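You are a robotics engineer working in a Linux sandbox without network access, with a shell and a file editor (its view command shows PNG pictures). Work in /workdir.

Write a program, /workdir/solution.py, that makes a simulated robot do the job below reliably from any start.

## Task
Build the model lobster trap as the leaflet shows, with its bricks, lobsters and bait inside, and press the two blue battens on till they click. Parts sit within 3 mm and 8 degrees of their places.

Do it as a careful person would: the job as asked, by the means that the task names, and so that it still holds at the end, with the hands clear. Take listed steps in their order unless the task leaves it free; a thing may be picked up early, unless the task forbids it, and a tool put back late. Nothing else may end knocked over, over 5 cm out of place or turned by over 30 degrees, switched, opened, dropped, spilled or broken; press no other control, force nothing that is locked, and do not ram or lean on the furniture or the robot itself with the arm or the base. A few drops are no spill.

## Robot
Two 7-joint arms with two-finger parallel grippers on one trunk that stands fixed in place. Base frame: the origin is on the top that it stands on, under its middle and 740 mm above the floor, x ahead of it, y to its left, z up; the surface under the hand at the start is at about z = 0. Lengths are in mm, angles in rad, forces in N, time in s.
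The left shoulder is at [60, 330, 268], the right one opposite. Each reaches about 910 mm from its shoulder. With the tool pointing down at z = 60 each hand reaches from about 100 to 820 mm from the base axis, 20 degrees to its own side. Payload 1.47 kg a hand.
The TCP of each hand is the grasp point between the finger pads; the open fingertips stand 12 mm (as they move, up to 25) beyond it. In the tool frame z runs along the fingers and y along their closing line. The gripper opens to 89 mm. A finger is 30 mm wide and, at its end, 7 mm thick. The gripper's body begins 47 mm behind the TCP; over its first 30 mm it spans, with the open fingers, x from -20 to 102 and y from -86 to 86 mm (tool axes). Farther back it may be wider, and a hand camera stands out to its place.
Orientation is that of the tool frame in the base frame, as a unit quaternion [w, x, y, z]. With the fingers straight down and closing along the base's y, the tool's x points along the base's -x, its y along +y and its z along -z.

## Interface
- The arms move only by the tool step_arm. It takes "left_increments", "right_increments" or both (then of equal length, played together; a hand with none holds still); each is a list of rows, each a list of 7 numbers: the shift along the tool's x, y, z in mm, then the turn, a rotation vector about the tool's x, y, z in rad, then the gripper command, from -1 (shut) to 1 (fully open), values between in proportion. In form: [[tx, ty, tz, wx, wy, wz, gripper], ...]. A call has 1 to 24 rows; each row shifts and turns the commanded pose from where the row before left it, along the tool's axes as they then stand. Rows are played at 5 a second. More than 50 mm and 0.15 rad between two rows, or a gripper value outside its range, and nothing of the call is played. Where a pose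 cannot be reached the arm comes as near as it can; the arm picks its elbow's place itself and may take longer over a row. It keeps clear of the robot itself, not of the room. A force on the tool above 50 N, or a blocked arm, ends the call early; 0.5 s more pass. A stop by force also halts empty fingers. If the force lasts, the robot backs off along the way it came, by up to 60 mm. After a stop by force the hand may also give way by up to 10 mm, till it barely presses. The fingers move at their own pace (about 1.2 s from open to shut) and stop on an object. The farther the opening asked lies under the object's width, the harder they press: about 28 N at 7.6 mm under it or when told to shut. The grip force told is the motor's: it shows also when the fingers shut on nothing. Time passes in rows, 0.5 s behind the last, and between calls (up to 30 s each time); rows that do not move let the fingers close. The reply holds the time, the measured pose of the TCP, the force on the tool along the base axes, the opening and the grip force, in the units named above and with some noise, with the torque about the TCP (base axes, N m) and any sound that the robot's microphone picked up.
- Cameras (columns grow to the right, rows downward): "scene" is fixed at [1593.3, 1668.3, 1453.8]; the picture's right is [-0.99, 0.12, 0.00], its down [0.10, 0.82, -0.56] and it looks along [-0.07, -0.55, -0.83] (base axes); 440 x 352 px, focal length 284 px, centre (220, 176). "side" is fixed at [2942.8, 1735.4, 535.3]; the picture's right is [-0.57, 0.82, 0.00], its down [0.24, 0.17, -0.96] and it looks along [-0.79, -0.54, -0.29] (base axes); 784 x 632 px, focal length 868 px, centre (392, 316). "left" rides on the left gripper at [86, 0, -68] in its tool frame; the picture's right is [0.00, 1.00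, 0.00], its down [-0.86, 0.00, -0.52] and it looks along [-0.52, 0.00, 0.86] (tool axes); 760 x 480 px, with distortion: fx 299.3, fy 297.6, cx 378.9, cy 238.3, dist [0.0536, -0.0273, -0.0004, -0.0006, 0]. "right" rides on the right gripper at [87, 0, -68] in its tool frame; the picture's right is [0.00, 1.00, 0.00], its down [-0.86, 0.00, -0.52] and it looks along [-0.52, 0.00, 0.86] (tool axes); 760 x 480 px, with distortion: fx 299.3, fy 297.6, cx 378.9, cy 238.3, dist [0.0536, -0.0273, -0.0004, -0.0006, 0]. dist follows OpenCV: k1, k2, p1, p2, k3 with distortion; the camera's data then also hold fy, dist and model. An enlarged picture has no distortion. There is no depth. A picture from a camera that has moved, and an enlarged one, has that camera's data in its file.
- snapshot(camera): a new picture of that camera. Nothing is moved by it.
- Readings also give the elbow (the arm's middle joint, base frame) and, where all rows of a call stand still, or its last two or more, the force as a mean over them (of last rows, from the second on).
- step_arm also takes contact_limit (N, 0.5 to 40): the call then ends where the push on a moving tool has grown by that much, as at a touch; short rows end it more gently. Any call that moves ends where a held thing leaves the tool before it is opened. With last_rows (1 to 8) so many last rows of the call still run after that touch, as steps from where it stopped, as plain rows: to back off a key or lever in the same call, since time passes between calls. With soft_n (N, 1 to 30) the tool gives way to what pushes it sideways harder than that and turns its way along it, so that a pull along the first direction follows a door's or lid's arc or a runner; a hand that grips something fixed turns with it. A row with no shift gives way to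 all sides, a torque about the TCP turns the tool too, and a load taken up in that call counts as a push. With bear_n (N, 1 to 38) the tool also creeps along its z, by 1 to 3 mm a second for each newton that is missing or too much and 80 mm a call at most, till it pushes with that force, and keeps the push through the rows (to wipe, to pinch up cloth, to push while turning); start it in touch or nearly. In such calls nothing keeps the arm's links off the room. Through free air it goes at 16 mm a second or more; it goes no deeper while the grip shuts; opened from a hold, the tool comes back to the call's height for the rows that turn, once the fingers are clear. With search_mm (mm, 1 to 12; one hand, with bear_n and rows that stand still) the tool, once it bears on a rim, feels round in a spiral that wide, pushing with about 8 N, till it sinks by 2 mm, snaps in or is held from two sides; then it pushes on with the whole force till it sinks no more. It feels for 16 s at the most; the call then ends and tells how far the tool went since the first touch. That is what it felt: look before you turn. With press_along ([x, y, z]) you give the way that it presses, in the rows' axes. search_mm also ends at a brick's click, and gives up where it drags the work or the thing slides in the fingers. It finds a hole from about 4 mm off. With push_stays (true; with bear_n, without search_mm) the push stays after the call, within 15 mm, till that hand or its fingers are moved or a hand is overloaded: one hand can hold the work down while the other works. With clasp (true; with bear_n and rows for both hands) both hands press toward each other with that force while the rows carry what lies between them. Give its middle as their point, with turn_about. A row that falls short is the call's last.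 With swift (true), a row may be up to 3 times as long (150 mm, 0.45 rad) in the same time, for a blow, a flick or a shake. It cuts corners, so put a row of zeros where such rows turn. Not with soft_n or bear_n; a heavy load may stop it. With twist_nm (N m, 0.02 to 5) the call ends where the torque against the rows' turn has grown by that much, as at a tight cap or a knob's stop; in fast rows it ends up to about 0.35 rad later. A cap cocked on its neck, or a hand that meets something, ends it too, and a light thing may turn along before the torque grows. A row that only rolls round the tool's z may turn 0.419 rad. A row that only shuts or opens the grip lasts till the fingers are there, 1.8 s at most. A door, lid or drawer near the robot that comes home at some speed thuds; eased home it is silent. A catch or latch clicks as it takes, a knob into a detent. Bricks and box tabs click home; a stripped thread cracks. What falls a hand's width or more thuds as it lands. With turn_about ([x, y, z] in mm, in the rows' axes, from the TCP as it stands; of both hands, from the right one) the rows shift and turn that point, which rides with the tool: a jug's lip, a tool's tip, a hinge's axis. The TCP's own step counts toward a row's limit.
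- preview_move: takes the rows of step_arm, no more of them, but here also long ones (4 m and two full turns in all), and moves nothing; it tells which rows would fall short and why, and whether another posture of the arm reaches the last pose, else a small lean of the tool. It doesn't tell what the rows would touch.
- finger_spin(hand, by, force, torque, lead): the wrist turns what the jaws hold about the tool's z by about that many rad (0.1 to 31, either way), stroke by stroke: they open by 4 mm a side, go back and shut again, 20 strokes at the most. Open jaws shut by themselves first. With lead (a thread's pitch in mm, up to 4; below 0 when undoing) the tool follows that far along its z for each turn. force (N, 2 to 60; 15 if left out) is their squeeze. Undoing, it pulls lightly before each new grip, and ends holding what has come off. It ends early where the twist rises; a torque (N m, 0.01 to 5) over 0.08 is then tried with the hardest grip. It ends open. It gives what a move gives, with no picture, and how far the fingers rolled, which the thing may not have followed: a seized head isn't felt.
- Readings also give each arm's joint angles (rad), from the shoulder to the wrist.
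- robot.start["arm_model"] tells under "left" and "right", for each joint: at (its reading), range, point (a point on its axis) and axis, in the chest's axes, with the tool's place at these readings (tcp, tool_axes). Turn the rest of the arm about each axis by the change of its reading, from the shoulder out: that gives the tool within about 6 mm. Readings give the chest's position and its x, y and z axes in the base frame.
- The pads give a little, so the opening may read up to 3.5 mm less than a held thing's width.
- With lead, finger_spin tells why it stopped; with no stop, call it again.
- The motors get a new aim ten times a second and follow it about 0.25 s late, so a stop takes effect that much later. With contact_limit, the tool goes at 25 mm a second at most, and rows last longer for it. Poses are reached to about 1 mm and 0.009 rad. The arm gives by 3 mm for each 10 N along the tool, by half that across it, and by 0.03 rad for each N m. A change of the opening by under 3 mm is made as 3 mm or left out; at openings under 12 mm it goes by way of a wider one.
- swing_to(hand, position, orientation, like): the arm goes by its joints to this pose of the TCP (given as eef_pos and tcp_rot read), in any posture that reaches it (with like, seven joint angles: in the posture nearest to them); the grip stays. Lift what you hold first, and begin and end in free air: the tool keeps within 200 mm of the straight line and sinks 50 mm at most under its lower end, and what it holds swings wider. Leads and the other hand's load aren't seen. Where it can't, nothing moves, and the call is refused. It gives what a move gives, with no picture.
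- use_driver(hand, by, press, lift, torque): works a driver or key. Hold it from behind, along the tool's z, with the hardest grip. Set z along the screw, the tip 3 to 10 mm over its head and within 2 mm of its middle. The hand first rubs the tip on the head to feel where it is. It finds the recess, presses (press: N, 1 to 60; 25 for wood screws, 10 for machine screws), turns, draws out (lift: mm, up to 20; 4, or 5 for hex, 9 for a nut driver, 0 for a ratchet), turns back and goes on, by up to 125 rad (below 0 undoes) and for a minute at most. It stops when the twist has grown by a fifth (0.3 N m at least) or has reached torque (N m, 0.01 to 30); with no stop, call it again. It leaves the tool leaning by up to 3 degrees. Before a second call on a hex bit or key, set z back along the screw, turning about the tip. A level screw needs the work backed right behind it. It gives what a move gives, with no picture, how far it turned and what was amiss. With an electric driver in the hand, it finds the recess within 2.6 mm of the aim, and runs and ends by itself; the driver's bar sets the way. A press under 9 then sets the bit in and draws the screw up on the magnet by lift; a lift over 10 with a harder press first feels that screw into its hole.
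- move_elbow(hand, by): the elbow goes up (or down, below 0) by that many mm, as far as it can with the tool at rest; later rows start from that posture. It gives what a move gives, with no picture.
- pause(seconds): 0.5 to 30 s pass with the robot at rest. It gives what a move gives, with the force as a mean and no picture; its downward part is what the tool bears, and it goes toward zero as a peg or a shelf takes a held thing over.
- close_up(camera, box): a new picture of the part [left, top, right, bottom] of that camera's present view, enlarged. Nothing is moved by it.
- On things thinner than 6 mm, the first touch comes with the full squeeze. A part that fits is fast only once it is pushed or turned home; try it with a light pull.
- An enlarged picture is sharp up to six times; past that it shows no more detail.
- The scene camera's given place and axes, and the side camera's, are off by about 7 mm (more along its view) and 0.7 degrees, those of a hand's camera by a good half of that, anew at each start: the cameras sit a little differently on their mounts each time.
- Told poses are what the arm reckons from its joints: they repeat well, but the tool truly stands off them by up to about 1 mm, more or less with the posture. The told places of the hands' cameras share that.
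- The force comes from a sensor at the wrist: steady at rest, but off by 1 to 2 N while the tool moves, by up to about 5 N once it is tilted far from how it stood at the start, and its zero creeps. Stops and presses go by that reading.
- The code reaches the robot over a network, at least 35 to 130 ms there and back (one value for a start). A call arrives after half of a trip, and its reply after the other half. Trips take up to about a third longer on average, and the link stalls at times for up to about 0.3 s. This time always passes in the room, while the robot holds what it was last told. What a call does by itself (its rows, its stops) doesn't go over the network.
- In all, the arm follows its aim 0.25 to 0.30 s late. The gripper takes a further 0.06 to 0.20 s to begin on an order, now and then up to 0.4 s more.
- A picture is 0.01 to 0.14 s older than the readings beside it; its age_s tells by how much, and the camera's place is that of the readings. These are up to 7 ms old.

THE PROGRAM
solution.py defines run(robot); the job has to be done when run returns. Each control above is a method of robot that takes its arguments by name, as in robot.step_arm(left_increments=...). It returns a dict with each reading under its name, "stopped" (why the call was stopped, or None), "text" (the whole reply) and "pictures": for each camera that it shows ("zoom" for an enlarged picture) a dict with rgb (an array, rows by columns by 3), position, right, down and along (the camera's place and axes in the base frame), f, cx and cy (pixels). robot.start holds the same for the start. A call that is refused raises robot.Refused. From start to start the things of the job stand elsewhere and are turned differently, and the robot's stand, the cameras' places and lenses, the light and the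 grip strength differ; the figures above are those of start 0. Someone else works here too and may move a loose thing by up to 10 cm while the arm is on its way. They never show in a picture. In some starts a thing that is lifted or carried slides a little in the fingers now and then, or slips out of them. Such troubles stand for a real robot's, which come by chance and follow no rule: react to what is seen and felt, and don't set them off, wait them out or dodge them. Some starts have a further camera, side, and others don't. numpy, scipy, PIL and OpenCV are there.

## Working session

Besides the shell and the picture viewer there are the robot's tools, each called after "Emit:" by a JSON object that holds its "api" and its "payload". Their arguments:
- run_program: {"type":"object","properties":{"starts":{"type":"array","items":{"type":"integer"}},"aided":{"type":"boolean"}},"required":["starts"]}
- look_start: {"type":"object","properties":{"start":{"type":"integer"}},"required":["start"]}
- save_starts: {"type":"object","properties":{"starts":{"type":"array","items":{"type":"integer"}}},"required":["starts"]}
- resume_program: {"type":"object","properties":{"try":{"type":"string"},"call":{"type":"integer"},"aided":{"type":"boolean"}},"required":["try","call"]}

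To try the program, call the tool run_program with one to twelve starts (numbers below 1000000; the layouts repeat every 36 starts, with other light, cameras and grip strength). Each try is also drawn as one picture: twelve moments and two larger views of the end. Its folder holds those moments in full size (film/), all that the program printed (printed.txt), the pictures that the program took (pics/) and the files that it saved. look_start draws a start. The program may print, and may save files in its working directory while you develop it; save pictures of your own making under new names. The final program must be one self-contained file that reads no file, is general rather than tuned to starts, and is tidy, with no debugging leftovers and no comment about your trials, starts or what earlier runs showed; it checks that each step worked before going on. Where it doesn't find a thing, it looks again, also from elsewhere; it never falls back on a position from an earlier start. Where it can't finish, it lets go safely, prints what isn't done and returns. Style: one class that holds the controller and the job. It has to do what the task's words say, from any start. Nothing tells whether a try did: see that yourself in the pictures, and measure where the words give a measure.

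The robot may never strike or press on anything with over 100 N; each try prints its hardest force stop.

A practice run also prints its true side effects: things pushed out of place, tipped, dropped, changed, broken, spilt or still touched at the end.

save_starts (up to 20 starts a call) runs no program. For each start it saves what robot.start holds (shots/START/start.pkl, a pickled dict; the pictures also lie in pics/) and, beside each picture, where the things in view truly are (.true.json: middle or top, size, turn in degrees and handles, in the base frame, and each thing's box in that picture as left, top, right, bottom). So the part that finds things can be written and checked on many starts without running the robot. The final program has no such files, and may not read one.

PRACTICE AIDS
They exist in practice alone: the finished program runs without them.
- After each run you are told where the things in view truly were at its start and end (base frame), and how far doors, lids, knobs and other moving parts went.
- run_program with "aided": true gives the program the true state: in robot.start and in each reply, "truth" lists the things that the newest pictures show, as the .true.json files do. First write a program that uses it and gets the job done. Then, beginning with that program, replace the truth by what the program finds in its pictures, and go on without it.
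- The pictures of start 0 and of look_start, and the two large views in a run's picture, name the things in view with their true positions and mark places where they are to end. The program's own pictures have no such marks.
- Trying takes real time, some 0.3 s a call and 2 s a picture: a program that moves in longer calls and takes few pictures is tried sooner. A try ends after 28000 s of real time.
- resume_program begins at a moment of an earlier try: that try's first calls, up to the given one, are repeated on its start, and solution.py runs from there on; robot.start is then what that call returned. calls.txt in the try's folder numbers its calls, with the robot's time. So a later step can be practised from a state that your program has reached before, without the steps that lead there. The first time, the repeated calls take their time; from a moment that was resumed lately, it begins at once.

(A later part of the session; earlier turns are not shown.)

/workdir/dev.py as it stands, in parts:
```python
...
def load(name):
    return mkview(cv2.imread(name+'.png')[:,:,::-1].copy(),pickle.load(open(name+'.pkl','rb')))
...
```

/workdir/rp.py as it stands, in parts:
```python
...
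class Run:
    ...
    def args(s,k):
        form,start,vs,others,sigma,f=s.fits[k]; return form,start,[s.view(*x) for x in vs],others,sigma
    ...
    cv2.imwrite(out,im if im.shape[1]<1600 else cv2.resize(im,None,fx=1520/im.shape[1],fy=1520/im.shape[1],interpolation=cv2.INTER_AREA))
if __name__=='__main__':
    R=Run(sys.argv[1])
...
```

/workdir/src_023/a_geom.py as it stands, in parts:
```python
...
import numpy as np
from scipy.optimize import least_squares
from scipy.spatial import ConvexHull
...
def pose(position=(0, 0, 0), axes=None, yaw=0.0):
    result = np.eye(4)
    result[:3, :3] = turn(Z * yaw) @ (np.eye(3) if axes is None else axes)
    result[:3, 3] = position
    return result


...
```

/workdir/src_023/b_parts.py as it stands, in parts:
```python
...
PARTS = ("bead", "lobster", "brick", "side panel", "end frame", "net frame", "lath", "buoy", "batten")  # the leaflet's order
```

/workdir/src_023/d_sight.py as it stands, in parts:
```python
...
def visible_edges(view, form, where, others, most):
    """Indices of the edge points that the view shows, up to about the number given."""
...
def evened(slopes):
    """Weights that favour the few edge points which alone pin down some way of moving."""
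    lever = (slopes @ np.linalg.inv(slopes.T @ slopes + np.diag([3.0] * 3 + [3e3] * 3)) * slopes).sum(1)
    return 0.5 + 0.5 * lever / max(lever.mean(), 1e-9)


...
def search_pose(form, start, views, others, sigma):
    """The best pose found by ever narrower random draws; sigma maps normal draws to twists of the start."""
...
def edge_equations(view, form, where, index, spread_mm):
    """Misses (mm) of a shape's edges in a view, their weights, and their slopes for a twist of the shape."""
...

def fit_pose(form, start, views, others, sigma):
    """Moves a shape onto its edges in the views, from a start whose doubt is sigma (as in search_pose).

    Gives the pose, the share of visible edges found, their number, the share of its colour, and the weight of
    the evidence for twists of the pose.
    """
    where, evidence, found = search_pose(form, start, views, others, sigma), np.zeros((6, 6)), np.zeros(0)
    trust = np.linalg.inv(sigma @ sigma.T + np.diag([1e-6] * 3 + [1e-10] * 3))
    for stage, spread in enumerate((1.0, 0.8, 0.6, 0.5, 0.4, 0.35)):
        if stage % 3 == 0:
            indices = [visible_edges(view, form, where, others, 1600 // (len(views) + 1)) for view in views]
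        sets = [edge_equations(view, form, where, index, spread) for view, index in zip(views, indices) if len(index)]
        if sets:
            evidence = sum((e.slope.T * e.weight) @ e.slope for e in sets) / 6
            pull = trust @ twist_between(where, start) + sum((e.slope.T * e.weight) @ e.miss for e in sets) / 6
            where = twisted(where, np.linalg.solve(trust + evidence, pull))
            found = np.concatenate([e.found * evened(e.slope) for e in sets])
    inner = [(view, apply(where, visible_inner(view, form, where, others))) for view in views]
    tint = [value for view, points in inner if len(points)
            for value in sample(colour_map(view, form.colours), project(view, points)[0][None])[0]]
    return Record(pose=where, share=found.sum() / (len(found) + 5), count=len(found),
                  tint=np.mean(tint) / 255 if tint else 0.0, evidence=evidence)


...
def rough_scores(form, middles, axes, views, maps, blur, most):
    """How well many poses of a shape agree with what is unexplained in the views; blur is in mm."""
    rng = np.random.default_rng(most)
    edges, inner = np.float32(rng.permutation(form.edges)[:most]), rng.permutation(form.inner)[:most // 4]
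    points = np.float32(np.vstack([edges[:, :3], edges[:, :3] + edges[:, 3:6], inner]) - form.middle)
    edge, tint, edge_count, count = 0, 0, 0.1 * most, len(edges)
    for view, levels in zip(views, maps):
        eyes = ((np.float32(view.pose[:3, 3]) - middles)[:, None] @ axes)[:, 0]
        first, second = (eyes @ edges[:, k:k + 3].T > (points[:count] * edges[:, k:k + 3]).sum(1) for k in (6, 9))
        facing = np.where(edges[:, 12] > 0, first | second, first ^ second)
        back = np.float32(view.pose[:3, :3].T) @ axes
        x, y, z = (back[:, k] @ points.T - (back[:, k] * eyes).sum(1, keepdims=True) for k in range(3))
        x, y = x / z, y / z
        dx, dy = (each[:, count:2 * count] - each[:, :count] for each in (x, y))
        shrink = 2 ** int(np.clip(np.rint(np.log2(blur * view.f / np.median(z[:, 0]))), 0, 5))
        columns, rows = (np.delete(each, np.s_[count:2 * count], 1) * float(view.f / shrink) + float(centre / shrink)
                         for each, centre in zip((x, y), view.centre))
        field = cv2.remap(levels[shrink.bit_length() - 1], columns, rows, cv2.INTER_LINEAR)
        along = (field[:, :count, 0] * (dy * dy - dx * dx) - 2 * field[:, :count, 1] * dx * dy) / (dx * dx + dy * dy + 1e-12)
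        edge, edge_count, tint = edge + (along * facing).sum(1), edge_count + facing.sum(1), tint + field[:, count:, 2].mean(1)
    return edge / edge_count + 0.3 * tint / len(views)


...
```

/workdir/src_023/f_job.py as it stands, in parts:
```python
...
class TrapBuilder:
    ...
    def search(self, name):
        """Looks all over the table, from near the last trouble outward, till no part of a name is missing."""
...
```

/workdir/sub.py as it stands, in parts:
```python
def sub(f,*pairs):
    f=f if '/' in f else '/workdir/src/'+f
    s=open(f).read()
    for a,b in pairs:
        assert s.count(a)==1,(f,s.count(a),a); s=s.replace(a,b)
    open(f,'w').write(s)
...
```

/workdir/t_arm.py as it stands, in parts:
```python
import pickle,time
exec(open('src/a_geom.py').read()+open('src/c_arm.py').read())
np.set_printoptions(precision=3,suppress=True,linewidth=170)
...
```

```bash
cd /workdir && sed -n '228,312p' runs/023_start39/log.txt | sed 's/  */ /g; s/^\([0-9]*\) [0-9]* [0-9]* [0-9]*/\1/; s/q3.*L[0-9]*//' | cut -c1-150
```

```text
139 STATE 139 rss 345
139 fit_in brick [-57.4 53. 5. ]
139 fetch brick [-57.4 53. 5. ]
139 search brick
139 detour 
139 plan left 3.36 56 66 [413.76 314.21 9.64] z [-0.5 -0.49 -0.71] to [505. 135. 8.72] z [ 0.5 0.5 -0.71] False
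139 pick False
140 > step l 14 [425.1 327.2 163.7] e [-0.2 -1.2 1.1] F [-0.1 -0.5 0. ] g 65.9  
141 #70 brick [50] sh 0.93 ti 1.00 n 68 d [-0.68 -0.14 0.11] deg [-0.03 0.02 0.3 ]
142 > step l 22 8 [426.3 326.1 54.4] e [0.1 0.9 0.5] F [ 0.2 -0.4 -0.1] g 65.9  
143 #71 brick [51] sh 0.95 ti 1.00 n 98 d [0.07 0.48 0.5 ] deg [0.01 0.01 0.59]
144 > step l 2 8 [425.4 328.1 50.1] e [-0.5 -0.7 -0.7] F [ 0. -0.3 0.3] g 65.9  
145 > step l 7 8 [426.2 327.1 27.7] e [0.5 0.4 0.5] F [ 0.1 -0.4 0. ] g 65.9  
146 > step l 1 [426.5 327.2 28. ] e [0.5 0.6 0.1] F [ 0. -0.2 0.1] g 56.0  
147 > step l 12 [426.8 327.4 170.2] e [ 0.3 0.7 -0.6] F [-0.1 -0.2 -0.6] g 56.0  
147 set_down [505. 135. -0.28]
148 > step l 17 [491.3 122. 167. ] e [-0.4 -0.5 -0.7] F [ 0.4 0.1 -0.5] g 56.0  
149 > step l 24 8 [492.4 122.8 50. ] e [ 6.9 -0.3 -6.1] F [ 0.5 0. -0.4] g 56.0  
150 > step l 2 8 [492.3 123. 39.5] e [-0.5 -0.5 1.4] F [ 0.5 0.1 -0.3] g 56.0  
151 > step l 6 4 [493.5 121.4 27.8] e [ 2. 1.5 -1.5] F [0.1 0.3 0.7] g 56.0  stopped in row 6 (left hand): TOUCH
151 release
152 > step l 1 [492.4 122.4 28.2] e [ 0.2 -1.5 -0.3] F [ 0.3 -0.1 0.3] g 60.8  
153 > step l 12 [492.3 121.8 164.4] e [-0.3 -1.1 -0.5] F [ 0.3 0.1 -0.1] g 60.8  
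153 review [506.21 134.14 9.57] 121.33361134628436
153 inspect [506.21 134.14 20. ] 121.33361134628436 3
154 > step l 12 [515.9 189.6 186.6] e [-0.2 -0.1 0. ] F [ 0.1 -0.2 0.1] g 88.8  
156 > step l 21 [549.4 98.2 186.8] e [-0.3 -0.2 -0.2] F [ 0.1 -0.1 0.1] g 88.8  
157 > move l 0 26.184783579677514 [549.4 98.2 186.8] e [-0.3 -0.2 -0.2] F [ 0. -0.4 -0.1] g 88.8  
159 > step l 18 [463.1 97.4 186.3] e [ 0.1 -0.4 0.4] F [ 0.3 -0.1 -0.1] g 88.8  
160 #72 floor [52, 53, 54] sh 0.63 ti 0.93 n 1451 d [-2.22 -1.74 -1.83] deg [-0.17 0.17 -0.04]
160 #73 brick [52, 53, 54] sh 0.88 ti 1.00 n 326 d [-1.77 -2.02 -4.54] deg [ 0.6 0.56 -0.05]
160 #74 brick [52, 53, 54] sh 0.45 ti 1.00 n 326 d [-0.22 0.49 -0.03] deg [-0.02 0.02 -0.1 ]
160 search brick
160 plan left 1.15 24 34 [504.44 132.12 5.04] z [-0.01 0. -1. ] to [ 453.62 -102.37 14. ] z [ 0. 0. -1.] True
160 pick True
161 > step l 17 [505.5 131.8 152.5] e [ 0.7 -0.3 0.4] F [ 0.2 -0.6 0.1] g 33.9  
161 watch right brick [ 453.62 -102.37 23. ] [ 0. 0. -14.92]
162 > step r 13 [ 373.3 -240.2 249.1] e [-1.1 0.6 0.5] F [-0.4 0.4 0.2] g 88.8  
163 #75 brick [55] sh 0.83 ti 1.00 n 85 d [ 0.48 -0.72 0.03] deg [-0.01 -0. 0.07]
164 > step l 21 8 [504.7 130.5 49.8] e [ 0.2 1.1 -1.1] F [ 0.1 -0.2 0.4] g 33.9  
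165 #76 brick [56] sh 0.56 ti 1.00 n 85 d [-0.72 0.29 0.04] deg [-0. 0.01 0.66]
166 > step l 2 8 [505. 131.8 42.9] e [ 0.2 -0.4 -0.2] F [ 0.3 -0.5 0.2] g 33.9  
167 > step l 4 8 [504.4 131.4 28.9] e [0.1 0.2 0.1] F [ 0.2 -0.5 -0.2] g 33.9  
168 > step l 1 [504.5 131.4 28.9] e [0.1 0.1 0.1] F [ 0.4 -0.1 0.2] g 24.0  
169 > step l 12 [503.7 132.1 173.2] e [-0.9 0.2 -0.1] F [ 0.1 -0.3 -0.4] g 24.0  
169 insert
170 > step l 11 [ 454.5 -102.4 173.3] e [ 0.7 -0.5 -0.7] F [ 0. -0.3 -0.4] g 24.0  
171 > move l 0 26.041562841492066 [ 454.7 -102.3 172.8] e [ 0.8 -0.7 -0.2] F [ 0. -0.6 -0.3] g 24.0  
171 watch right brick [ 453.62 -102.37 23. ] [ 0. 0. -14.92]
173 #77 floor [58] sh 0.88 ti 0.90 n 1007 d [ 0.47 -2. -0.93] deg [-0.16 0.12 0.03]
173 #78 floor [57] sh 0.82 ti 0.93 n 837 d [1.71 1.58 1.04] deg [0.07 0.03 0.01]
173 #79 brick [57, 58] sh 0.52 ti 0.98 n 120 d [ 0.87 -0.61 2.43] deg [-0.91 -1.09 -0.09]
173 #80 brick [57, 58] sh 0.92 ti 1.00 n 119 d [ 1.06 -1.95 4.35] deg [-1.05 -0.96 -0.32]
174 > step l 24 8 [ 455.5 -101.3 52.3] e [ 0.3 -0.1 -4.5] F [ 0.2 -0.3 -0.5] g 24.0  
175 > step l 1 8 [ 455.4 -101.4 48.5] e [ 0.3 0. -0.7] F [ 0.2 -0.2 -0.4] g 24.0  
177 #81 floor [59, 60] sh 0.85 ti 0.82 n 834 d [ 0.18 0.14 -0.11] deg [-0.01 0.1 0.05]
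177 #82 brick [59, 60] sh 0.95 ti 1.00 n 95 d [-0.05 0.43 -0.65] deg [0.23 0.13 0.06]
177 #83 brick [59, 60] sh 0.95 ti 1.00 n 95 d [-0.1 0.48 -0.77] deg [0.27 0.2 0.06]
177 lower [ 455.4 -101.34 34.36] False
178 > step l 3 8 [ 455.3 -101.5 42.5] e [0. 0.2 0.4] F [ 0.2 -0.3 -0.5] g 24.0  
179 > step l 4 6 [ 455.7 -101.8 37.3] e [ 0.4 0.2 -4.5] F [-0.5 0.2 0.6] g 24.0  stopped in row 4 (left hand): TOUCH
180 > step l 12 12 [ 455.4 -101.5 37.2] e [ -0.3 0.2 -16.8] F [-0.5 0.4 1.1] g 24.0  stopped in row 7 (left hand): TOUCH
181 > step l 2 [ 455.2 -101.3 42.1] e [-0.3 -0. 0.1] F [ 0.2 -0.4 -0.5] g 24.0  
182 > step l 2 8 [ 455.6 -100.8 48.8] e [-0.2 -0.6 -0.4] F [ 0.1 -0.2 -0.4] g 24.0  
184 #84 floor [61, 62] sh 0.86 ti 0.83 n 841 d [-0.13 -0.03 0.06] deg [-0.03 0.03 -0. ]
184 #85 brick [61, 62] sh 0.95 ti 1.00 n 95 d [-0.05 -0.06 0.03] deg [ 0.03 0.02 -0.03]
184 #86 brick [61, 62] sh 0.95 ti 1.00 n 95 d [-0.05 -0.07 0.05] deg [ 0.01 -0.01 -0.02]
184 lower [ 455.32 -101.29 34.41] True
185 > step l 3 8 [ 456.1 -101.2 42.2] e [ 0.6 -0.5 0.7] F [-0.1 -0.4 -0.6] g 24.0  
186 > step l 4 6 [ 455. -102. 37.5] e [ 0.1 0.8 -4.6] F [ 0.4 -0.5 0.6] g 24.0  stopped in row 4 (left hand): TOUCH
187 > step l 4 [459.5 -94.3 37.3] e [-1.1 -8.9 0.2] F [-2.4 5.8 11.5] g 24.0  the left tool went since the first touch: [4.4, 7.9, 0.0]
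188 > step l 13 12 [ 459. -100. 37.1] e [ 1.8 -3.2 -16.7] F [-0.6 0.4 1.5] g 24.0  stopped in row 7 (left hand): TOUCH
189 > step l 2 [459. -99.7 41.7] e [-0.2 -0.2 0.4] F [ 0.3 -0.4 -0.5] g 24.0  
190 > step l 2 8 [ 455.7 -102.3 48.7] e [ 0.9 0.6 -0.3] F [ 0.3 -0.4 -0.4] g 24.0  
192 #87 floor [63, 64] sh 0.83 ti 0.81 n 840 d [ 4.97 1.44 -0.07] deg [ 0.04 -0.07 -0.13]
192 #88 brick [63, 64] sh 0.95 ti 1.00 n 94 d [ 0.13 0.35 -0. ] deg [ 0.12 -0.06 0.17]
192 #89 brick [63, 64] sh 0.96 ti 1.00 n 110 d [0.16 0.33 0.05] deg [ 0.03 -0.16 0.17]
192 lower [ 460. -100.2 34.3] True
193 > step l 4 8 [460.7 -99.6 43.1] e [ 0.2 -0.9 -0.3] F [ 0.2 -0.4 -0.5] g 24.0  
194 > step l 5 6 [ 459.6 -100.5 37.6] e [-0.2 0.5 -4.8] F [-0.1 -0.1 1.1] g 24.0  stopped in row 5 (left hand): TOUCH
195 > step l 4 [ 462.7 -101. 37.4] e [ 2.8 -1.5 0.1] F [2.1 2.7 6.1] g 24.0  the left tool went since the first touch: [3.1, -0.3, -0.2]
196 > step l 12 12 [ 462.3 -101. 37.3] e [ 2. -0.7 -17. ] F [ 0.1 -0.3 0.5] g 24.0  stopped in row 6 (left hand): TOUCH
197 > step l 2 [ 462.3 -101. 42. ] e [0. 0. 0.3] F [ 0.3 -0.3 -0.5] g 24.0  
197 SETBACK the brick doesn't go into its seat
197 recover
```

```bash
cd /workdir && sed -n '822,925p' runs/023_start39/log.txt | sed 's/  */ /g; s/^\([0-9]*\) [0-9]* [0-9]* [0-9]*/\1/; s/q3.*L[0-9]*//' | cut -c1-150
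```

```text
511 STATE 511 rss 345
511 fit_in lath [ 0. 54. 102.]
511 fetch lath [ 0. 54. 102.]
511 search lath
511 handover 
511 detour 
511 plan left 3.79 18 28 [ 763.35 -144.08 29.24] z [ 0.47 -0.53 -0.71] to [ 327.5 -142.5 11.72] z [ 0.5 -0.5 -0.71] False
511 pick False
512 > step l 14 [ 752.1 -131.5 167.3] e [ 0.1 -0.1 -0. ] F [-0.1 -0.1 0. ] g 28.5  
513 > move l 0 21.564859030593936 [ 751.9 -131.6 167.5] e [ 0.2 0.2 -0.2] F [-0.4 0. -0.2] g 28.5  
514 #232 lath [165] sh 0.98 ti 0.99 n 207 d [3.26 2.78 0.06] deg [-0.01 -0.01 0.06]
515 > step l 20 8 [ 754.6 -129.5 71.5] e [ 1.1 1. -0.8] F [-0.1 -0.4 0. ] g 28.5  
516 #233 lath [166] sh 0.95 ti 0.99 n 175 d [0.62 0.08 0.08] deg [-0.04 -0.03 -0.07]
517 > step l 2 8 [ 756.7 -127.9 63.8] e [-0.3 -1.1 0.3] F [-0.3 -0.2 0.2] g 28.5  
518 > step l 6 8 [ 755.5 -128.9 46.3] e [-0. 0.5 0. ] F [-0.6 -0.2 1. ] g 28.5  
519 > step l 1 [ 755.7 -128.8 46.6] e [ 0.2 0.3 -0.2] F [-0.3 -0.1 0.7] g 17.9  
520 > step l 11 [ 755.2 -129.6 166.7] e [-0.2 1.2 0.6] F [-0.4 -0.1 -0.5] g 17.9  
520 set_down [ 327.5 -142.5 15.72]
520 park right False 
521 > step r 16 [ 380.7 -520.7 381.7] e [-1. 0.3 -1.7] F [-0.5 0.5 -0.3] g 88.8  
522 > move r 0 27.32726151793804 [ 380.7 -520.4 381.3] e [-0.7 0.4 -1.3] F [-0.5 -0.2 0.2] g 88.8  
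523 > step l 16 [ 315.9 -129.2 165.4] e [-1.7 -1.2 0.8] F [ 0.1 -0.1 -0.5] g 17.9  
524 > move l 0 22.812287940932265 [ 315.9 -129.3 165.5] e [-1.6 -1.1 0.8] F [ 0.1 0.1 -0.5] g 17.9  left hand out of reach, approached as far as the a
525 > step l 24 8 [ 314.7 -131.4 46.7] e [ 2.9 1.2 -2.8] F [ 0. -0.2 -0.2] g 17.9  
526 > step l 1 8 [ 314.5 -131.4 41.2] e [-1.1 1.3 1. ] F [ 0. -0.1 0. ] g 17.9  
527 > step l 6 4 [ 315.9 -130.5 28.4] e [ 1.1 -0.3 -0.7] F [-0.6 0.7 2.1] g 17.9  
527 release
528 > step l 1 [ 315.5 -131. 28.4] e [ 1.1 0.4 -0.6] F [-1.1 -0.4 2.7] g 23.2  
529 > step l 12 [ 315.9 -130.5 168. ] e [ 0.8 -0.3 -0.4] F [-0.4 -0.2 -0.3] g 23.2  
529 review [ 327.94 -142.43 11.41] 218.07136760416046
529 inspect [ 327.94 -142.43 20. ] 218.07136760416046 3
529 park left False 
530 > step l 14 [ 315.1 -131.2 357. ] e [-0.2 1.1 0.1] F [ 0. -0.3 -0.1] g 23.2  
530 swing left [380. 520. 380.] 0.0
531 > swin l 0 [379.5 520.3 380. ] e [-274.9 -508.3 -308.5] F [ 0.4 -0.3 0.2] g 23.2  
532 > step l 6 [379.8 520.1 379.8] e [-0.2 -0.1 0.2] F [ 0.4 -0.4 0.3] g 23.2  
533 > step r 17 [243.6 -72.7 286.6] e [ 0.2 -0.8 -0.6] F [-0.4 0.2 -0.3] g 88.8  
534 > move r 0 16.096754178078527 [243.7 -72.8 286.6] e [ 0. -0.8 -0.6] F [-0.4 0.3 -0.2] g 88.8  
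536 > step r 21 [ 430.5 -105.5 286.5] e [-0.3 0.4 -0.5] F [-0.6 0.2 0. ] g 88.8  
537 > move r 0 15.853860074706745 [ 430.5 -105.4 286.6] e [-0.2 0.3 -0.6] F [-0.6 0.4 -0.3] g 88.8  
539 > step r 18 [ 346.8 -250.7 287. ] e [ 0.7 0.2 -0.9] F [-0.5 0.3 0.2] g 88.8  
540 > move r 0 44.288611542219144 [ 346.8 -250.6 287. ] e [ 0.6 0.2 -0.9] F [-0.2 0.6 0. ] g 88.8  
541 #234 trap [167, 168, 169] sh 0.74 ti 0.94 n 991 d [-1.03 -0.62 -0.09] deg [-0.06 0.15 0.04]
541 #235 leaflet [167, 168, 169] sh 0.27 ti 0.83 n 658 d [-1.9 0.89 0.01] deg [0.06 0.11 1.09]
541 #236 lath [167, 168, 169] sh 0.88 ti 1.00 n 1094 d [-3.68 -1.65 -7.77] deg [-1.75 1.79 -0.14]
541 #237 lath [167, 168, 169] sh 0.90 ti 1.00 n 1094 d [ 0.07 0.06 -0.08] deg [-0.02 0.08 0.01]
541 locate #238 leaflet [167, 168, 169] 0.55/0.62[ 300. -302. 135.]
541 search lath
541 plan right 0.8 18 28 [ 324.32 -144.02 3.64] z [-0. -0. -1.] to [416.23 -75.08 106. ] z [-0. 0. -1.] True
541 pick True
542 > step r 24 [ 328.3 -164.6 177.5] e [-17.3 -11.9 -25. ] F [-0.6 0.2 0.2] g 27.5  
543 > step r 8 [ 324.1 -145.2 152.9] e [-0.7 -1. -0.4] F [-0.7 0.3 0.1] g 27.5  
543 watch left lath [416.23 -75.08 102. ] [-0. 0. 27.]
544 > step l 18 [387.3 89.2 257.1] e [-0. 0. 0.5] F [-0.1 -0.3 0. ] g 88.8  
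545 > move l 0 50.71823022251988 [387.3 89.4 257.6] e [ 0. 0.1 -0.1] F [ 0.2 -0.2 0.3] g 88.8  
546 #239 lath [170] sh 0.98 ti 1.00 n 213 d [-0.18 -0.39 0.03] deg [ 0. 0. -0.]
547 > step r 23 8 [ 323.4 -146. 42.8] e [-0.6 -1.7 -0.5] F [-0.7 0.4 0.4] g 27.5  
548 #240 lath [171] sh 0.55 ti 0.75 n 200 d [-4.75 -4.83 0.03] deg [ 0. -0.01 0.17]
549 > step r 2 8 [ 319.9 -148.3 36.2] e [0.3 1. 0.1] F [-0.5 0.4 0. ] g 27.5  
550 > step r 3 8 [ 319.4 -149.3 27.4] e [-0. -0.1 -0.7] F [0.4 1.2 1.3] g 27.5  
551 > step r 1 [ 319. -149.4 26. ] e [ 0.2 -0.4 0.7] F [-0.5 0.4 0.1] g 17.9  
552 > step r 12 [ 319.2 -149.9 167.1] e [-0.3 -0.6 -0.3] F [-0.7 0.1 -0.5] g 17.9  
552 insert
553 > step r 8 [416.2 -74.2 166. ] e [0.5 0.7 0.7] F [-0.5 0.3 -0.2] g 17.9  
553 watch left lath [416.23 -75.08 102. ] [-0. 0. 27.]
555 #241 trap [173] sh 0.82 ti 0.95 n 780 d [0.15 3.08 0.17] deg [-0.08 -0.12 -0.02]
555 #242 trap [172] sh 0.81 ti 0.98 n 426 d [-0.29 -3.58 -0.47] deg [-0.14 0.05 -0.02]
555 #243 lath [172, 173] sh 0.49 ti 0.78 n 462 d [-0.35 -0.41 0.6 ] deg [-0.31 0.09 0.45]
555 #244 lath [172, 173] sh 0.49 ti 0.78 n 462 d [-0.44 -0.33 0.67] deg [-0.29 0.1 0.44]
555 #245 lath [172, 173] sh 0.50 ti 0.85 n 456 d [-6.11 4.22 0.98] deg [-0.07 0.19 0.11]
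556 > step r 3 8 [416.1 -75.4 152.6] e [-0.1 -0.4 -0.4] F [-0.4 0.1 -0.4] g 17.9  
558 #246 trap [174, 175] sh 0.80 ti 0.95 n 751 d [-0.05 0.11 0.23] deg [-0.07 0.01 -0.01]
558 #247 lath [174, 175] sh 0.46 ti 0.88 n 463 d [-0.11 -0.46 -0.26] deg [-0.38 -0.07 0.33]
558 #248 lath [174, 175] sh 0.47 ti 0.89 n 462 d [-0.05 -0.54 -0.32] deg [-0.41 -0.11 0.34]
558 #249 lath [174, 175] sh 0.51 ti 0.83 n 470 d [ 5.3 -3.51 -0.39] deg [-0.33 -0.35 -0.08]
558 lower [411.1 -71.42 128.98] False
559 > step r 4 8 [411.5 -70.7 147.5] e [ 0.1 0.8 -0. ] F [ 0.3 0.2 -0.1] g 17.9  
560 > step r 9 6 [410.2 -72.1 128. ] e [ 0.3 -1.1 -0.5] F [-0.1 0.6 1.7] g 17.9  
560 release
561 > step r 1 [410.2 -72.1 128. ] e [ 0.3 -1.1 -0.5] F [-0.7 0.6 -0.3] g 23.2  
562 > step r 7 [410.6 -72.2 165.7] e [-0. -0.9 -0.6] F [-0.7 0.3 -0.2] g 23.2  
562 confirm right [ 0. 54. 102.]
564 #250 trap [177] sh 0.78 ti 0.93 n 717 d [0.27 3.71 0.17] deg [-0.06 -0.15 -0.01]
564 #251 trap [176] sh 0.77 ti 0.91 n 501 d [-0.42 -3.5 -0.56] deg [-0.14 0.05 -0.08]
564 #252 lath [176, 177] sh 0.44 ti 0.96 n 553 d [ 0.18 -1.68 7.11] deg [-1.18 -1.76 -0.14]
564 SETBACK the lath doesn't sit in its seat
564 recover
565 > step l 2 [387.4 89.3 257.7] e [0. 0. 0.] F [ 0.1 -0.1 0. ] g 88.8  
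566 > step r 2 [410.4 -72.3 165.4] e [0. 0. 0.] F [-0.6 0.2 -0.2] g 23.2  
566 review [415.07 -75.95 105.16]
566 inspect [415.07 -75.95 20. ] 200 3
566 park left False 
567 > step l 16 [379.4 520. 380.5] e [ 0.5 -0.3 -0.5] F [ 0.2 -0.2 0.1] g 88.8  
568 > step r 9 [344.3 -14.9 257.9] e [-0.5 1.3 -0.7] F [-0.6 0.2 0. ] g 88.8  
570 > step r 21 [504.6 -43. 256.7] e [ 1.2 -0.3 0.8] F [-0.8 0.3 -0.1] g 88.8  
572 > step r 18 [ 432.1 -167.9 257. ] e [-0.6 -0.8 0.2] F [-0.5 0.6 -0.2] g 88.8  
573 #253 trap [178, 179, 180] sh 0.74 ti 0.95 n 957 d [ 0.62 -0.32 -0.16] deg [-0.1 0.04 0.08]
573 #254 lath [178, 179, 180] sh 0.38 ti 0.97 n 1009 d [-1.94 -1.22 -2.07] deg [ 1. -2.29 2.25]
573 locate #255 lath [178, 179, 180] 0.37/1.00[452. 10. 30.] 0.29/0.99[399. -69. 30.] 0.28/1.00[452. -44. 30.]
573 fallen #256 lath [178, 179, 180] 0.33/0.92[ 275. -175. 45.]
573 STATE 573 rss 534
573 fit_in lath [ 0. 54. 102.]
573 fetch lath [ 0. 54. 102.]
573 search lath
```

```bash
cd /workdir && python rp.py 023_start39 239 240 243 252; python - <<'EOF'
import pickle
for n in (170,171,172,176,178):
    try: print(n,[(t['centre'],t['yaw'],t.get('tilt')) for t in pickle.load(open('/workdir/runs/023_start39/truth%d.pkl'%n,'rb')) if 'lath' in t['name']])
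    except Exception as e: print(n,e)
EOF
```

```text
170 [([325.0, -142.0, 4.0], 135.0, 0), ([438.0, -44.0, 107.0], 145.0, 0), ([458.0, -14.0, 107.0], 145.0, 0), ([478.0, 16.0, 107.0], 145.0, 0)]
171 [([378.0, -204.0, 4.0], 136.0, 0), ([438.0, -44.0, 107.0], 145.0, 0), ([458.0, -14.0, 107.0], 145.0, 0), ([478.0, 16.0, 107.0], 145.0, 0)]
172 [([483.0, -118.0, 144.0], 145.0, 0), ([438.0, -44.0, 107.0], 145.0, 0), ([458.0, -14.0, 107.0], 145.0, 0), ([478.0, 16.0, 107.0], 145.0, 0)]
176 [([476.0, -117.0, 118.0], 145.0, 7), ([437.0, -44.0, 107.0], 145.0, 0), ([458.0, -14.0, 107.0], 145.0, 0), ([478.0, 16.0, 107.0], 145.0, 0)]
178 [([476.0, -117.0, 118.0], 145.0, 7), ([437.0, -44.0, 107.0], 145.0, 0), ([458.0, -14.0, 107.0], 145.0, 0), ([478.0, 16.0, 107.0], 145.0, 0)]
```

View /workdir/v/a.png

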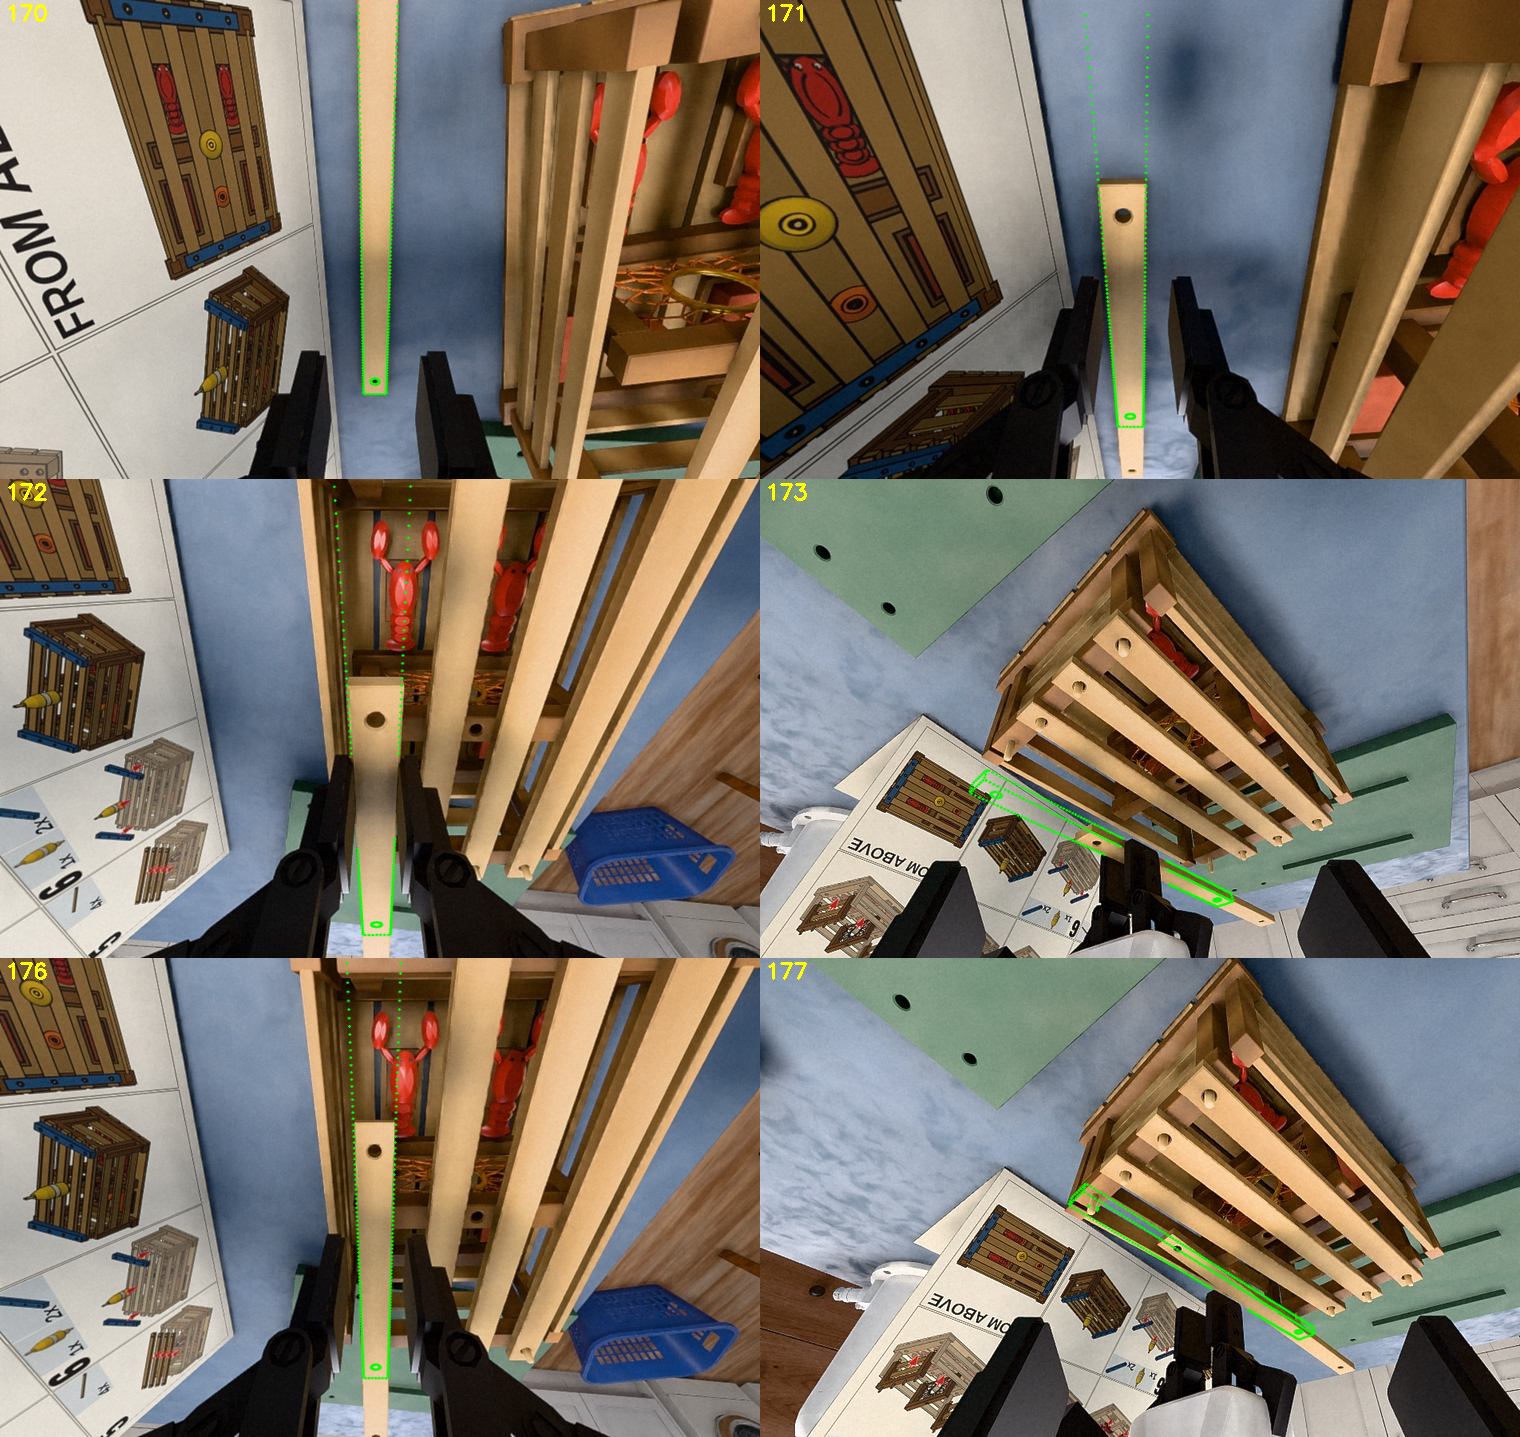

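```bash
cd /workdir && cat > t37.py <<'EOF'
"weakest-direction share of recorded part fits"
from rp import *
import re,collections,scipy.linalg as sl
def weakest(form,where,views,others,R=3.0):
    idx=[visible_edges(v,form,where,others,1600//(len(views)+1)) for v in views]
    sets=[edge_equations(v,form,where,i,0.35) for v,i in zip(views,idx) if len(i)]
    if not sets: return 0,0
    s=np.vstack([e.slope for e in sets]); f=np.concatenate([e.found for e in sets])
    reg=np.diag([R]*3+[R*1e3]*3)
    w6=sl.eigh((s.T*f)@s+reg,s.T@s+reg)[0][0]
    t=s[:,:3]; w3=sl.eigh((t.T*f)@t+reg[:3,:3],t.T@t+reg[:3,:3])[0][0]
    return w6,w3
if __name__=='__main__':
  out=[]
  for name in sys.argv[2:]:
    R=Run(name); L=open(R.dir+'/log.txt').read().split('\n'); ctx=''
    for l in L:
        m=re.search(r'^\d+ \d+ \d+ \d+ +(pick|insert|confirm|review|hand_over)',l)
        if m: ctx=m[1]
        m=re.search(r' #(\d+) ([a-z ]+) \[[\d, ]*\] sh',l)
        if m and m[2] in PARTS:
            k=int(m[1]); form,start,vs,others,sigma=R.args(k); f=R.fits[k][5]
            out.append((name,k,m[2],ctx,f.share,f.tint,*weakest(form,f.pose,vs,others)))
  pickle.dump(out,open(sys.argv[1],'wb'))
EOF
(python t37.py v/w1.pkl 023_start39 023_start100 023_start102 023_start132 023_start133 023_start137 &  python t37.py v/w2.pkl 023_start19 023_start21 023_start26 023_start27 023_start53 023_start59; wait)
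python - <<'EOF'
import pickle,collections,numpy as np
np.set_printoptions(precision=2,suppress=True,linewidth=170)
o=pickle.load(open('/workdir/v/w1.pkl','rb'))+pickle.load(open('/workdir/v/w2.pkl','rb'))
d=collections.defaultdict(list)
for r in o: d[r[2],r[3]].append(r)
for k in sorted(d):
    v=np.array([r[4:] for r in d[k]]); g=v[:,0]+.4*np.minimum(v[:,1],1.5*v[:,0]); v=v[g>.7]
    if len(v): print(k,len(v),'share',np.percentile(v[:,0],[0,5,50]),'w6',np.percentile(v[:,2],[0,5,50]),'w3',np.percentile(v[:,3],[0,5,50]))
for r in o:
    if r[4]+.4*min(r[5],1.5*r[4])>.7 and r[7]<.35: print(r[:4],np.array(r[4:]))
EOF
```

```text
('batten', 'confirm') 20 share [0.69 0.72 0.81] w6 [0.42 0.43 0.65] w3 [0.54 0.58 0.71]
('batten', 'insert') 80 share [0.65 0.67 0.78] w6 [0.43 0.45 0.58] w3 [0.46 0.6  0.7 ]
('batten', 'pick') 43 share [0.68 0.7  0.89] w6 [0.12 0.2  0.73] w3 [0.38 0.43 0.77]
('batten', 'review') 26 share [0.74 0.78 0.84] w6 [0.43 0.51 0.69] w3 [0.66 0.67 0.78]
('bead', 'confirm') 12 share [0.73 0.73 0.78] w6 [0.6  0.61 0.7 ] w3 [0.76 0.76 0.8 ]
('bead', 'insert') 48 share [0.68 0.77 0.85] w6 [0.24 0.61 0.86] w3 [0.26 0.64 0.87]
('bead', 'pick') 24 share [0.78 0.79 0.89] w6 [0.72 0.76 0.88] w3 [0.8  0.81 0.93]
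('brick', 'confirm') 24 share [0.75 0.79 0.9 ] w6 [0.42 0.44 0.8 ] w3 [0.51 0.63 0.87]
('brick', 'insert') 120 share [0.52 0.77 0.9 ] w6 [0.18 0.54 0.83] w3 [0.19 0.67 0.9 ]
('brick', 'pick') 64 share [0.56 0.79 0.93] w6 [0.27 0.58 0.98] w3 [0.34 0.66 0.99]
('brick', 'review') 18 share [0.45 0.61 0.9 ] w6 [0.15 0.16 0.77] w3 [0.15 0.16 0.86]
('buoy', 'confirm') 10 share [0.61 0.63 0.72] w6 [0.45 0.46 0.59] w3 [0.51 0.53 0.64]
('buoy', 'insert') 48 share [0.54 0.61 0.73] w6 [0.39 0.4  0.59] w3 [0.46 0.5  0.64]
('buoy', 'pick') 30 share [0.66 0.69 0.75] w6 [0.41 0.42 0.58] w3 [0.52 0.56 0.66]
('buoy', 'review') 21 share [0.57 0.57 0.71] w6 [0.47 0.48 0.56] w3 [0.52 0.54 0.61]
('end frame', 'confirm') 24 share [0.74 0.76 0.82] w6 [0.59 0.6  0.72] w3 [0.67 0.69 0.8 ]
('end frame', 'insert') 96 share [0.78 0.79 0.85] w6 [0.63 0.65 0.76] w3 [0.7  0.71 0.79]
('end frame', 'pick') 50 share [0.75 0.8  0.87] w6 [0.25 0.51 0.75] w3 [0.33 0.61 0.77]
('end frame', 'review') 4 share [0.73 0.74 0.83] w6 [0.62 0.64 0.72] w3 [0.68 0.69 0.77]
('lath', 'confirm') 48 share [0.44 0.8  0.91] w6 [0.16 0.59 0.75] w3 [0.3  0.63 0.8 ]
('lath', 'insert') 194 share [0.46 0.82 0.92] w6 [0.14 0.54 0.81] w3 [0.14 0.67 0.87]
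('lath', 'pick') 102 share [0.48 0.8  0.98] w6 [0.03 0.58 1.  ] w3 [0.13 0.72 1.  ]
('lath', 'review') 7 share [0.88 0.88 0.9 ] w6 [0.62 0.63 0.81] w3 [0.71 0.71 0.81]
('lobster', 'confirm') 24 share [0.66 0.68 0.72] w6 [0.55 0.6  0.65] w3 [0.6  0.64 0.68]
('lobster', 'insert') 96 share [0.61 0.64 0.7 ] w6 [0.42 0.45 0.58] w3 [0.44 0.53 0.63]
('lobster', 'pick') 48 share [0.65 0.68 0.73] w6 [0.54 0.57 0.67] w3 [0.61 0.61 0.7 ]
('lobster', 'review') 1 share [0.72 0.72 0.72] w6 [0.61 0.61 0.61] w3 [0.65 0.65 0.65]
('net frame', 'confirm') 12 share [0.68 0.72 0.78] w6 [0.43 0.49 0.65] w3 [0.65 0.65 0.73]
('net frame', 'insert') 48 share [0.74 0.76 0.83] w6 [0.55 0.56 0.72] w3 [0.61 0.68 0.78]
('net frame', 'pick') 24 share [0.84 0.88 0.92] w6 [0.36 0.4  0.84] w3 [0.52 0.6  0.93]
('net frame', 'review') 3 share [0.74 0.74 0.77] w6 [0.51 0.52 0.65] w3 [0.66 0.67 0.74]
('side panel', 'confirm') 24 share [0.75 0.8  0.86] w6 [0.58 0.59 0.71] w3 [0.65 0.68 0.75]
('side panel', 'insert') 97 share [0.71 0.76 0.85] w6 [0.57 0.6  0.72] w3 [0.6  0.67 0.78]
('side panel', 'pick') 50 share [0.76 0.78 0.88] w6 [0.25 0.39 0.65] w3 [0.38 0.56 0.8 ]
('023_start39', 59, 'brick', 'pick') [0.56 1.   0.27 0.34]
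('023_start39', 74, 'brick', 'review') [0.45 1.   0.15 0.15]
('023_start39', 79, 'brick', 'insert') [0.52 0.98 0.18 0.19]
('023_start39', 120, 'brick', 'review') [0.64 1.   0.16 0.17]
('023_start39', 160, 'end frame', 'pick') [0.75 1.   0.25 0.33]
('023_start39', 240, 'lath', 'pick') [0.55 0.75 0.03 0.13]
('023_start39', 243, 'lath', 'insert') [0.49 0.78 0.17 0.17]
('023_start39', 244, 'lath', 'insert') [0.49 0.78 0.15 0.15]
('023_start39', 245, 'lath', 'insert') [0.5  0.85 0.23 0.25]
('023_start39', 247, 'lath', 'insert') [0.46 0.88 0.15 0.15]
('023_start39', 248, 'lath', 'insert') [0.47 0.89 0.14 0.14]
('023_start39', 249, 'lath', 'insert') [0.51 0.83 0.18 0.19]
('023_start39', 252, 'lath', 'confirm') [0.44 0.96 0.16 0.3 ]
('023_start102', 62, 'brick', 'insert') [0.77 1.   0.3  0.35]
('023_start19', 31, 'bead', 'insert') [0.68 0.95 0.24 0.26]
```

```bash
cd /workdir && cat sub.py && python - <<'EOF'
from sub import *
sub('src/d_sight.py',
('''    Gives the pose, the share of visible edges found, their number, the share of its colour, and the weight of
    the evidence for twists of the pose.
    """
    where, evidence, found = search_pose(form, start, views, others, sigma), np.zeros((6, 6)), np.zeros(0)
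''','''    Gives the pose, the share of visible edges found, their number, the share of its colour, and the weight of
    the evidence for twists of the pose.
    """
    where, evidence, share, count = search_pose(form, start, views, others, sigma), np.zeros((6, 6)), 0.0, 0
'''),
('''            found = np.concatenate([e.found * evened(e.slope) for e in sets])
''','''            share, count = found_share(sets), sum(len(e.found) for e in sets)
'''),
('''    return Record(pose=where, share=found.sum() / (len(found) + 5), count=len(found),
                  tint=np.mean(tint) / 255 if tint else 0.0, evidence=evidence)
''','''    return Record(pose=where, share=share, count=count, tint=np.mean(tint) / 255 if tint else 0.0, evidence=evidence)
'''),
('''def fit_pose(form,''','''def found_share(sets):
    """The share of edges found. It is low too where those that pin down some shift are not, as at a strip's ends."""
    found, shifts = np.concatenate([e.found for e in sets]), np.vstack([e.slope[:, :3] for e in sets])
    weakest = eigh((shifts.T * found) @ shifts + 3 * np.eye(3), shifts.T @ shifts + 3 * np.eye(3))[0][0]
    return min(sum(e.found @ evened(e.slope) for e in sets) / (len(found) + 5), 1.6 * weakest)


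def fit_pose(form,'''),
("        x, y = x / z, y / z\n","        z = np.maximum(z, 1)\n        x, y = x / z, y / z\n"),
)
sub('src/a_geom.py',("from scipy.optimize","from scipy.linalg import eigh\nfrom scipy.optimize"))
EOF
sed -n '922,1125p' runs/023_start39/log.txt | grep -v " > " | sed 's/  */ /g; s/^\([0-9]*\) [0-9]* [0-9]* [0-9]*/\1/; s/q3.*L[0-9]*//' | grep "fallen\|locate\|review\|plan\|SETB\|lath \[.*sh" | cut -c1-170
```

```text
def sub(f,*pairs):
    f=f if '/' in f else '/workdir/src/'+f
    s=open(f).read()
    for a,b in pairs:
        assert s.count(a)==1,(f,s.count(a),a); s=s.replace(a,b)
    open(f,'w').write(s)
def cut(f,a,b,new):
    "replace from a up to (not including) b"
    f=f if '/' in f else '/workdir/src/'+f
    s=open(f).read(); assert s.count(a)==1,(f,s.count(a),a); i=s.index(a); j=s.index(b,i+len(a)) if b else len(s)
    open(f,'w').write(s[:i]+new+s[j:])
573 review [ 560. -150. 0.]
579 locate #259 lath [181, 182, 183] 0.76/0.00[430. 25. 30.] 0.33/0.87[462. 17. 30.] 0.37/0.39[455. 35. 30.]
579 fallen #260 lath [181, 182, 183] 0.46/0.99[652. 106. -5.]
579 review [652.41 106.04 -4.7 ] 183.07136760416046 4 0.7749999999999999
591 locate #261 lath [184, 185, 186, 187] 0.36/1.00[480. -5. 30.] 0.26/0.78[483. 14. 30.]
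591 fallen #262 lath [184, 185, 186, 187] 0.36/0.99[636. 165. -9.] 0.34/0.98[638. 151. 6.]
591 review [ 270. -150. 0.]
600 locate #265 lath [188, 189, 190] 0.28/0.82[403. -71. 30.] 0.26/1.00[424. -93. 30.]
600 fallen #266 lath [188, 189, 190] 0.33/0.95[ 259. -185. 77.] 0.29/0.96[ 272. -170. 55.]
600 review [560. 150. 0.]
606 locate #268 lath [191, 192, 193] 0.42/0.50[457. 32. 30.] 0.31/0.99[569. 204. 30.]
606 fallen #269 lath [191, 192, 193] 0.45/0.99[536. 229. -9.]
606 review [270. 150. 0.]
613 locate #274 lath [194, 195, 196] 0.23/0.99[439. 307. 30.] 0.18/0.99[452. 312. 30.]
613 fallen #275 lath [194, 195, 196] 0.48/0.97[448. 303. 6.]
613 review [447.89 303.03 6.15] 183.07136760416046 4 0.7749999999999999
622 locate #276 lath [197, 198, 199, 200] 0.25/0.68[455. 311. 30.]
622 fallen #277 lath [197, 198, 199, 200] 0.33/0.98[526. 289. 9.] 0.33/0.97[490. 314. 6.]
622 review [ 560. -460. 0.]
628 locate #278 lath [201, 202, 203] 0.35/0.55[ 657. -693. 30.] 0.29/0.75[ 668. -697. 30.] 0.24/0.82[ 687. -679. 30.]
628 fallen #279 lath [201, 202, 203] 0.41/0.80[ 751. -584. -1.]
628 review [ 751.34 -583.91 -0.65] 183.07136760416046 4 0.7749999999999999
639 locate #280 lath [204, 205, 206, 207] 0.27/0.85[ 708. -611. 30.] 0.24/0.68[ 646. -667. 30.]
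639 fallen #281 lath [204, 205, 206, 207] 0.42/0.83[ 784. -551. -2.]
639 review [ 270. -460. 0.]
648 locate #283 lath [208, 209, 210] 0.22/0.46[ 265. -407. 30.] 0.19/0.69[ 203. -603. 30.] 0.17/0.51[ 235. -206. 30.] 0.12/0.61[ 195. -586. 30.]
648 fallen #284 lath [208, 209, 210] 0.40/0.93[ 128. -519. 5.] 0.39/0.99[ 110. -507. -8.]
648 review [270. 460. 0.]
657 locate #286 lath [211, 212, 213] 0.28/0.78[380. 401. 30.]
657 fallen #287 lath [211, 212, 213] 0.39/0.96[376. 406. 12.] 0.36/0.99[346. 561. 20.]
657 review [ 560. -150. 0.]
667 locate #290 lath [214, 215, 216, 217] 0.59/0.89[455. -10. 30.] 0.42/0.99[427. -46. 30.] 0.41/1.00[451. -31. 30.]
667 fallen #291 lath [214, 215, 216, 217] 0.55/0.99[667. 78. 5.] 0.45/0.99[661. 96. -1.]
667 plan left 2.41 8 18 [666.78 78.22 5.18] z [ 0.3 0.32 -0.9 ] to [480. 0. 200.] z [-0.34 -0.62 -0.71] True
667 plan right 2.91 18 28 [666.78 78.22 5.18] z [ 0.34 0.62 -0.71] to [415.99 -75.53 106. ] z [ 0. 0. -1.] True
670 #292 lath [218] sh 0.56 ti 0.99 n 247 d [4.71 4.71 0.01] deg [-0.01 0.01 -0.09]
673 #293 lath [219] sh 0.48 ti 0.99 n 294 d [-1.57 -1.56 -0.03] deg [ 0.02 -0. -0.01]
677 SETBACK the fingers didn't get hold of the lath
680 review [666.78 78.22 5.18]
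689 #295 lath [220, 221, 222] sh 0.30 ti 0.76 n 1084 d [ 3.54 1.98 -6.8 ] deg [ 13.22 -14.41 -0.28]
689 locate #296 lath [220, 221, 222] 0.39/0.80[474. -53. 30.] 0.24/0.93[639. 138. 30.]
689 fallen #297 lath [220, 221, 222] 0.42/0.95[600. 170. 8.] 0.41/0.85[642. 119. -3.]
689 review [642.04 119.38 -3.43] 183.07136760416046 4 0.7749999999999999
697 locate #298 lath [223, 224, 225, 226] 0.36/1.00[477. -3. 30.]
697 fallen #299 lath [223, 224, 225, 226] 0.34/0.97[624. 167. 7.]
697 review [560. 150. 0.]
703 locate #301 lath [227, 228, 229] 0.50/0.94[452. 28. 30.] 0.28/0.99[516. 258. 30.]
703 fallen #302 lath [227, 228, 229] 0.47/0.99[570. 196. -9.]
703 review [ 560. -150. 0.]
711 locate #305 lath [230, 231, 232] 0.92/0.00[430. 22. 30.]
711 fallen #306 lath [230, 231, 232] 0.56/0.99[663. 95. -2.]
711 SETBACK the fingers can't get at the lath
713 review [662.75 95.26 -1.62]
722 #307 lath [233, 234, 235] sh 0.30 ti 0.57 n 1084 d [-1.61 2.1 2.43] deg [ 13.22 -13.51 0.01]
722 locate #308 lath [233, 234, 235] 0.55/0.99[487. -20. 30.] 0.51/0.99[483. -52. 30.] 0.41/0.50[495. -10. 30.]
722 fallen #309 lath [233, 234, 235] 0.40/0.99[618. 187. 3.]
722 review [560. 150. 0.]
```

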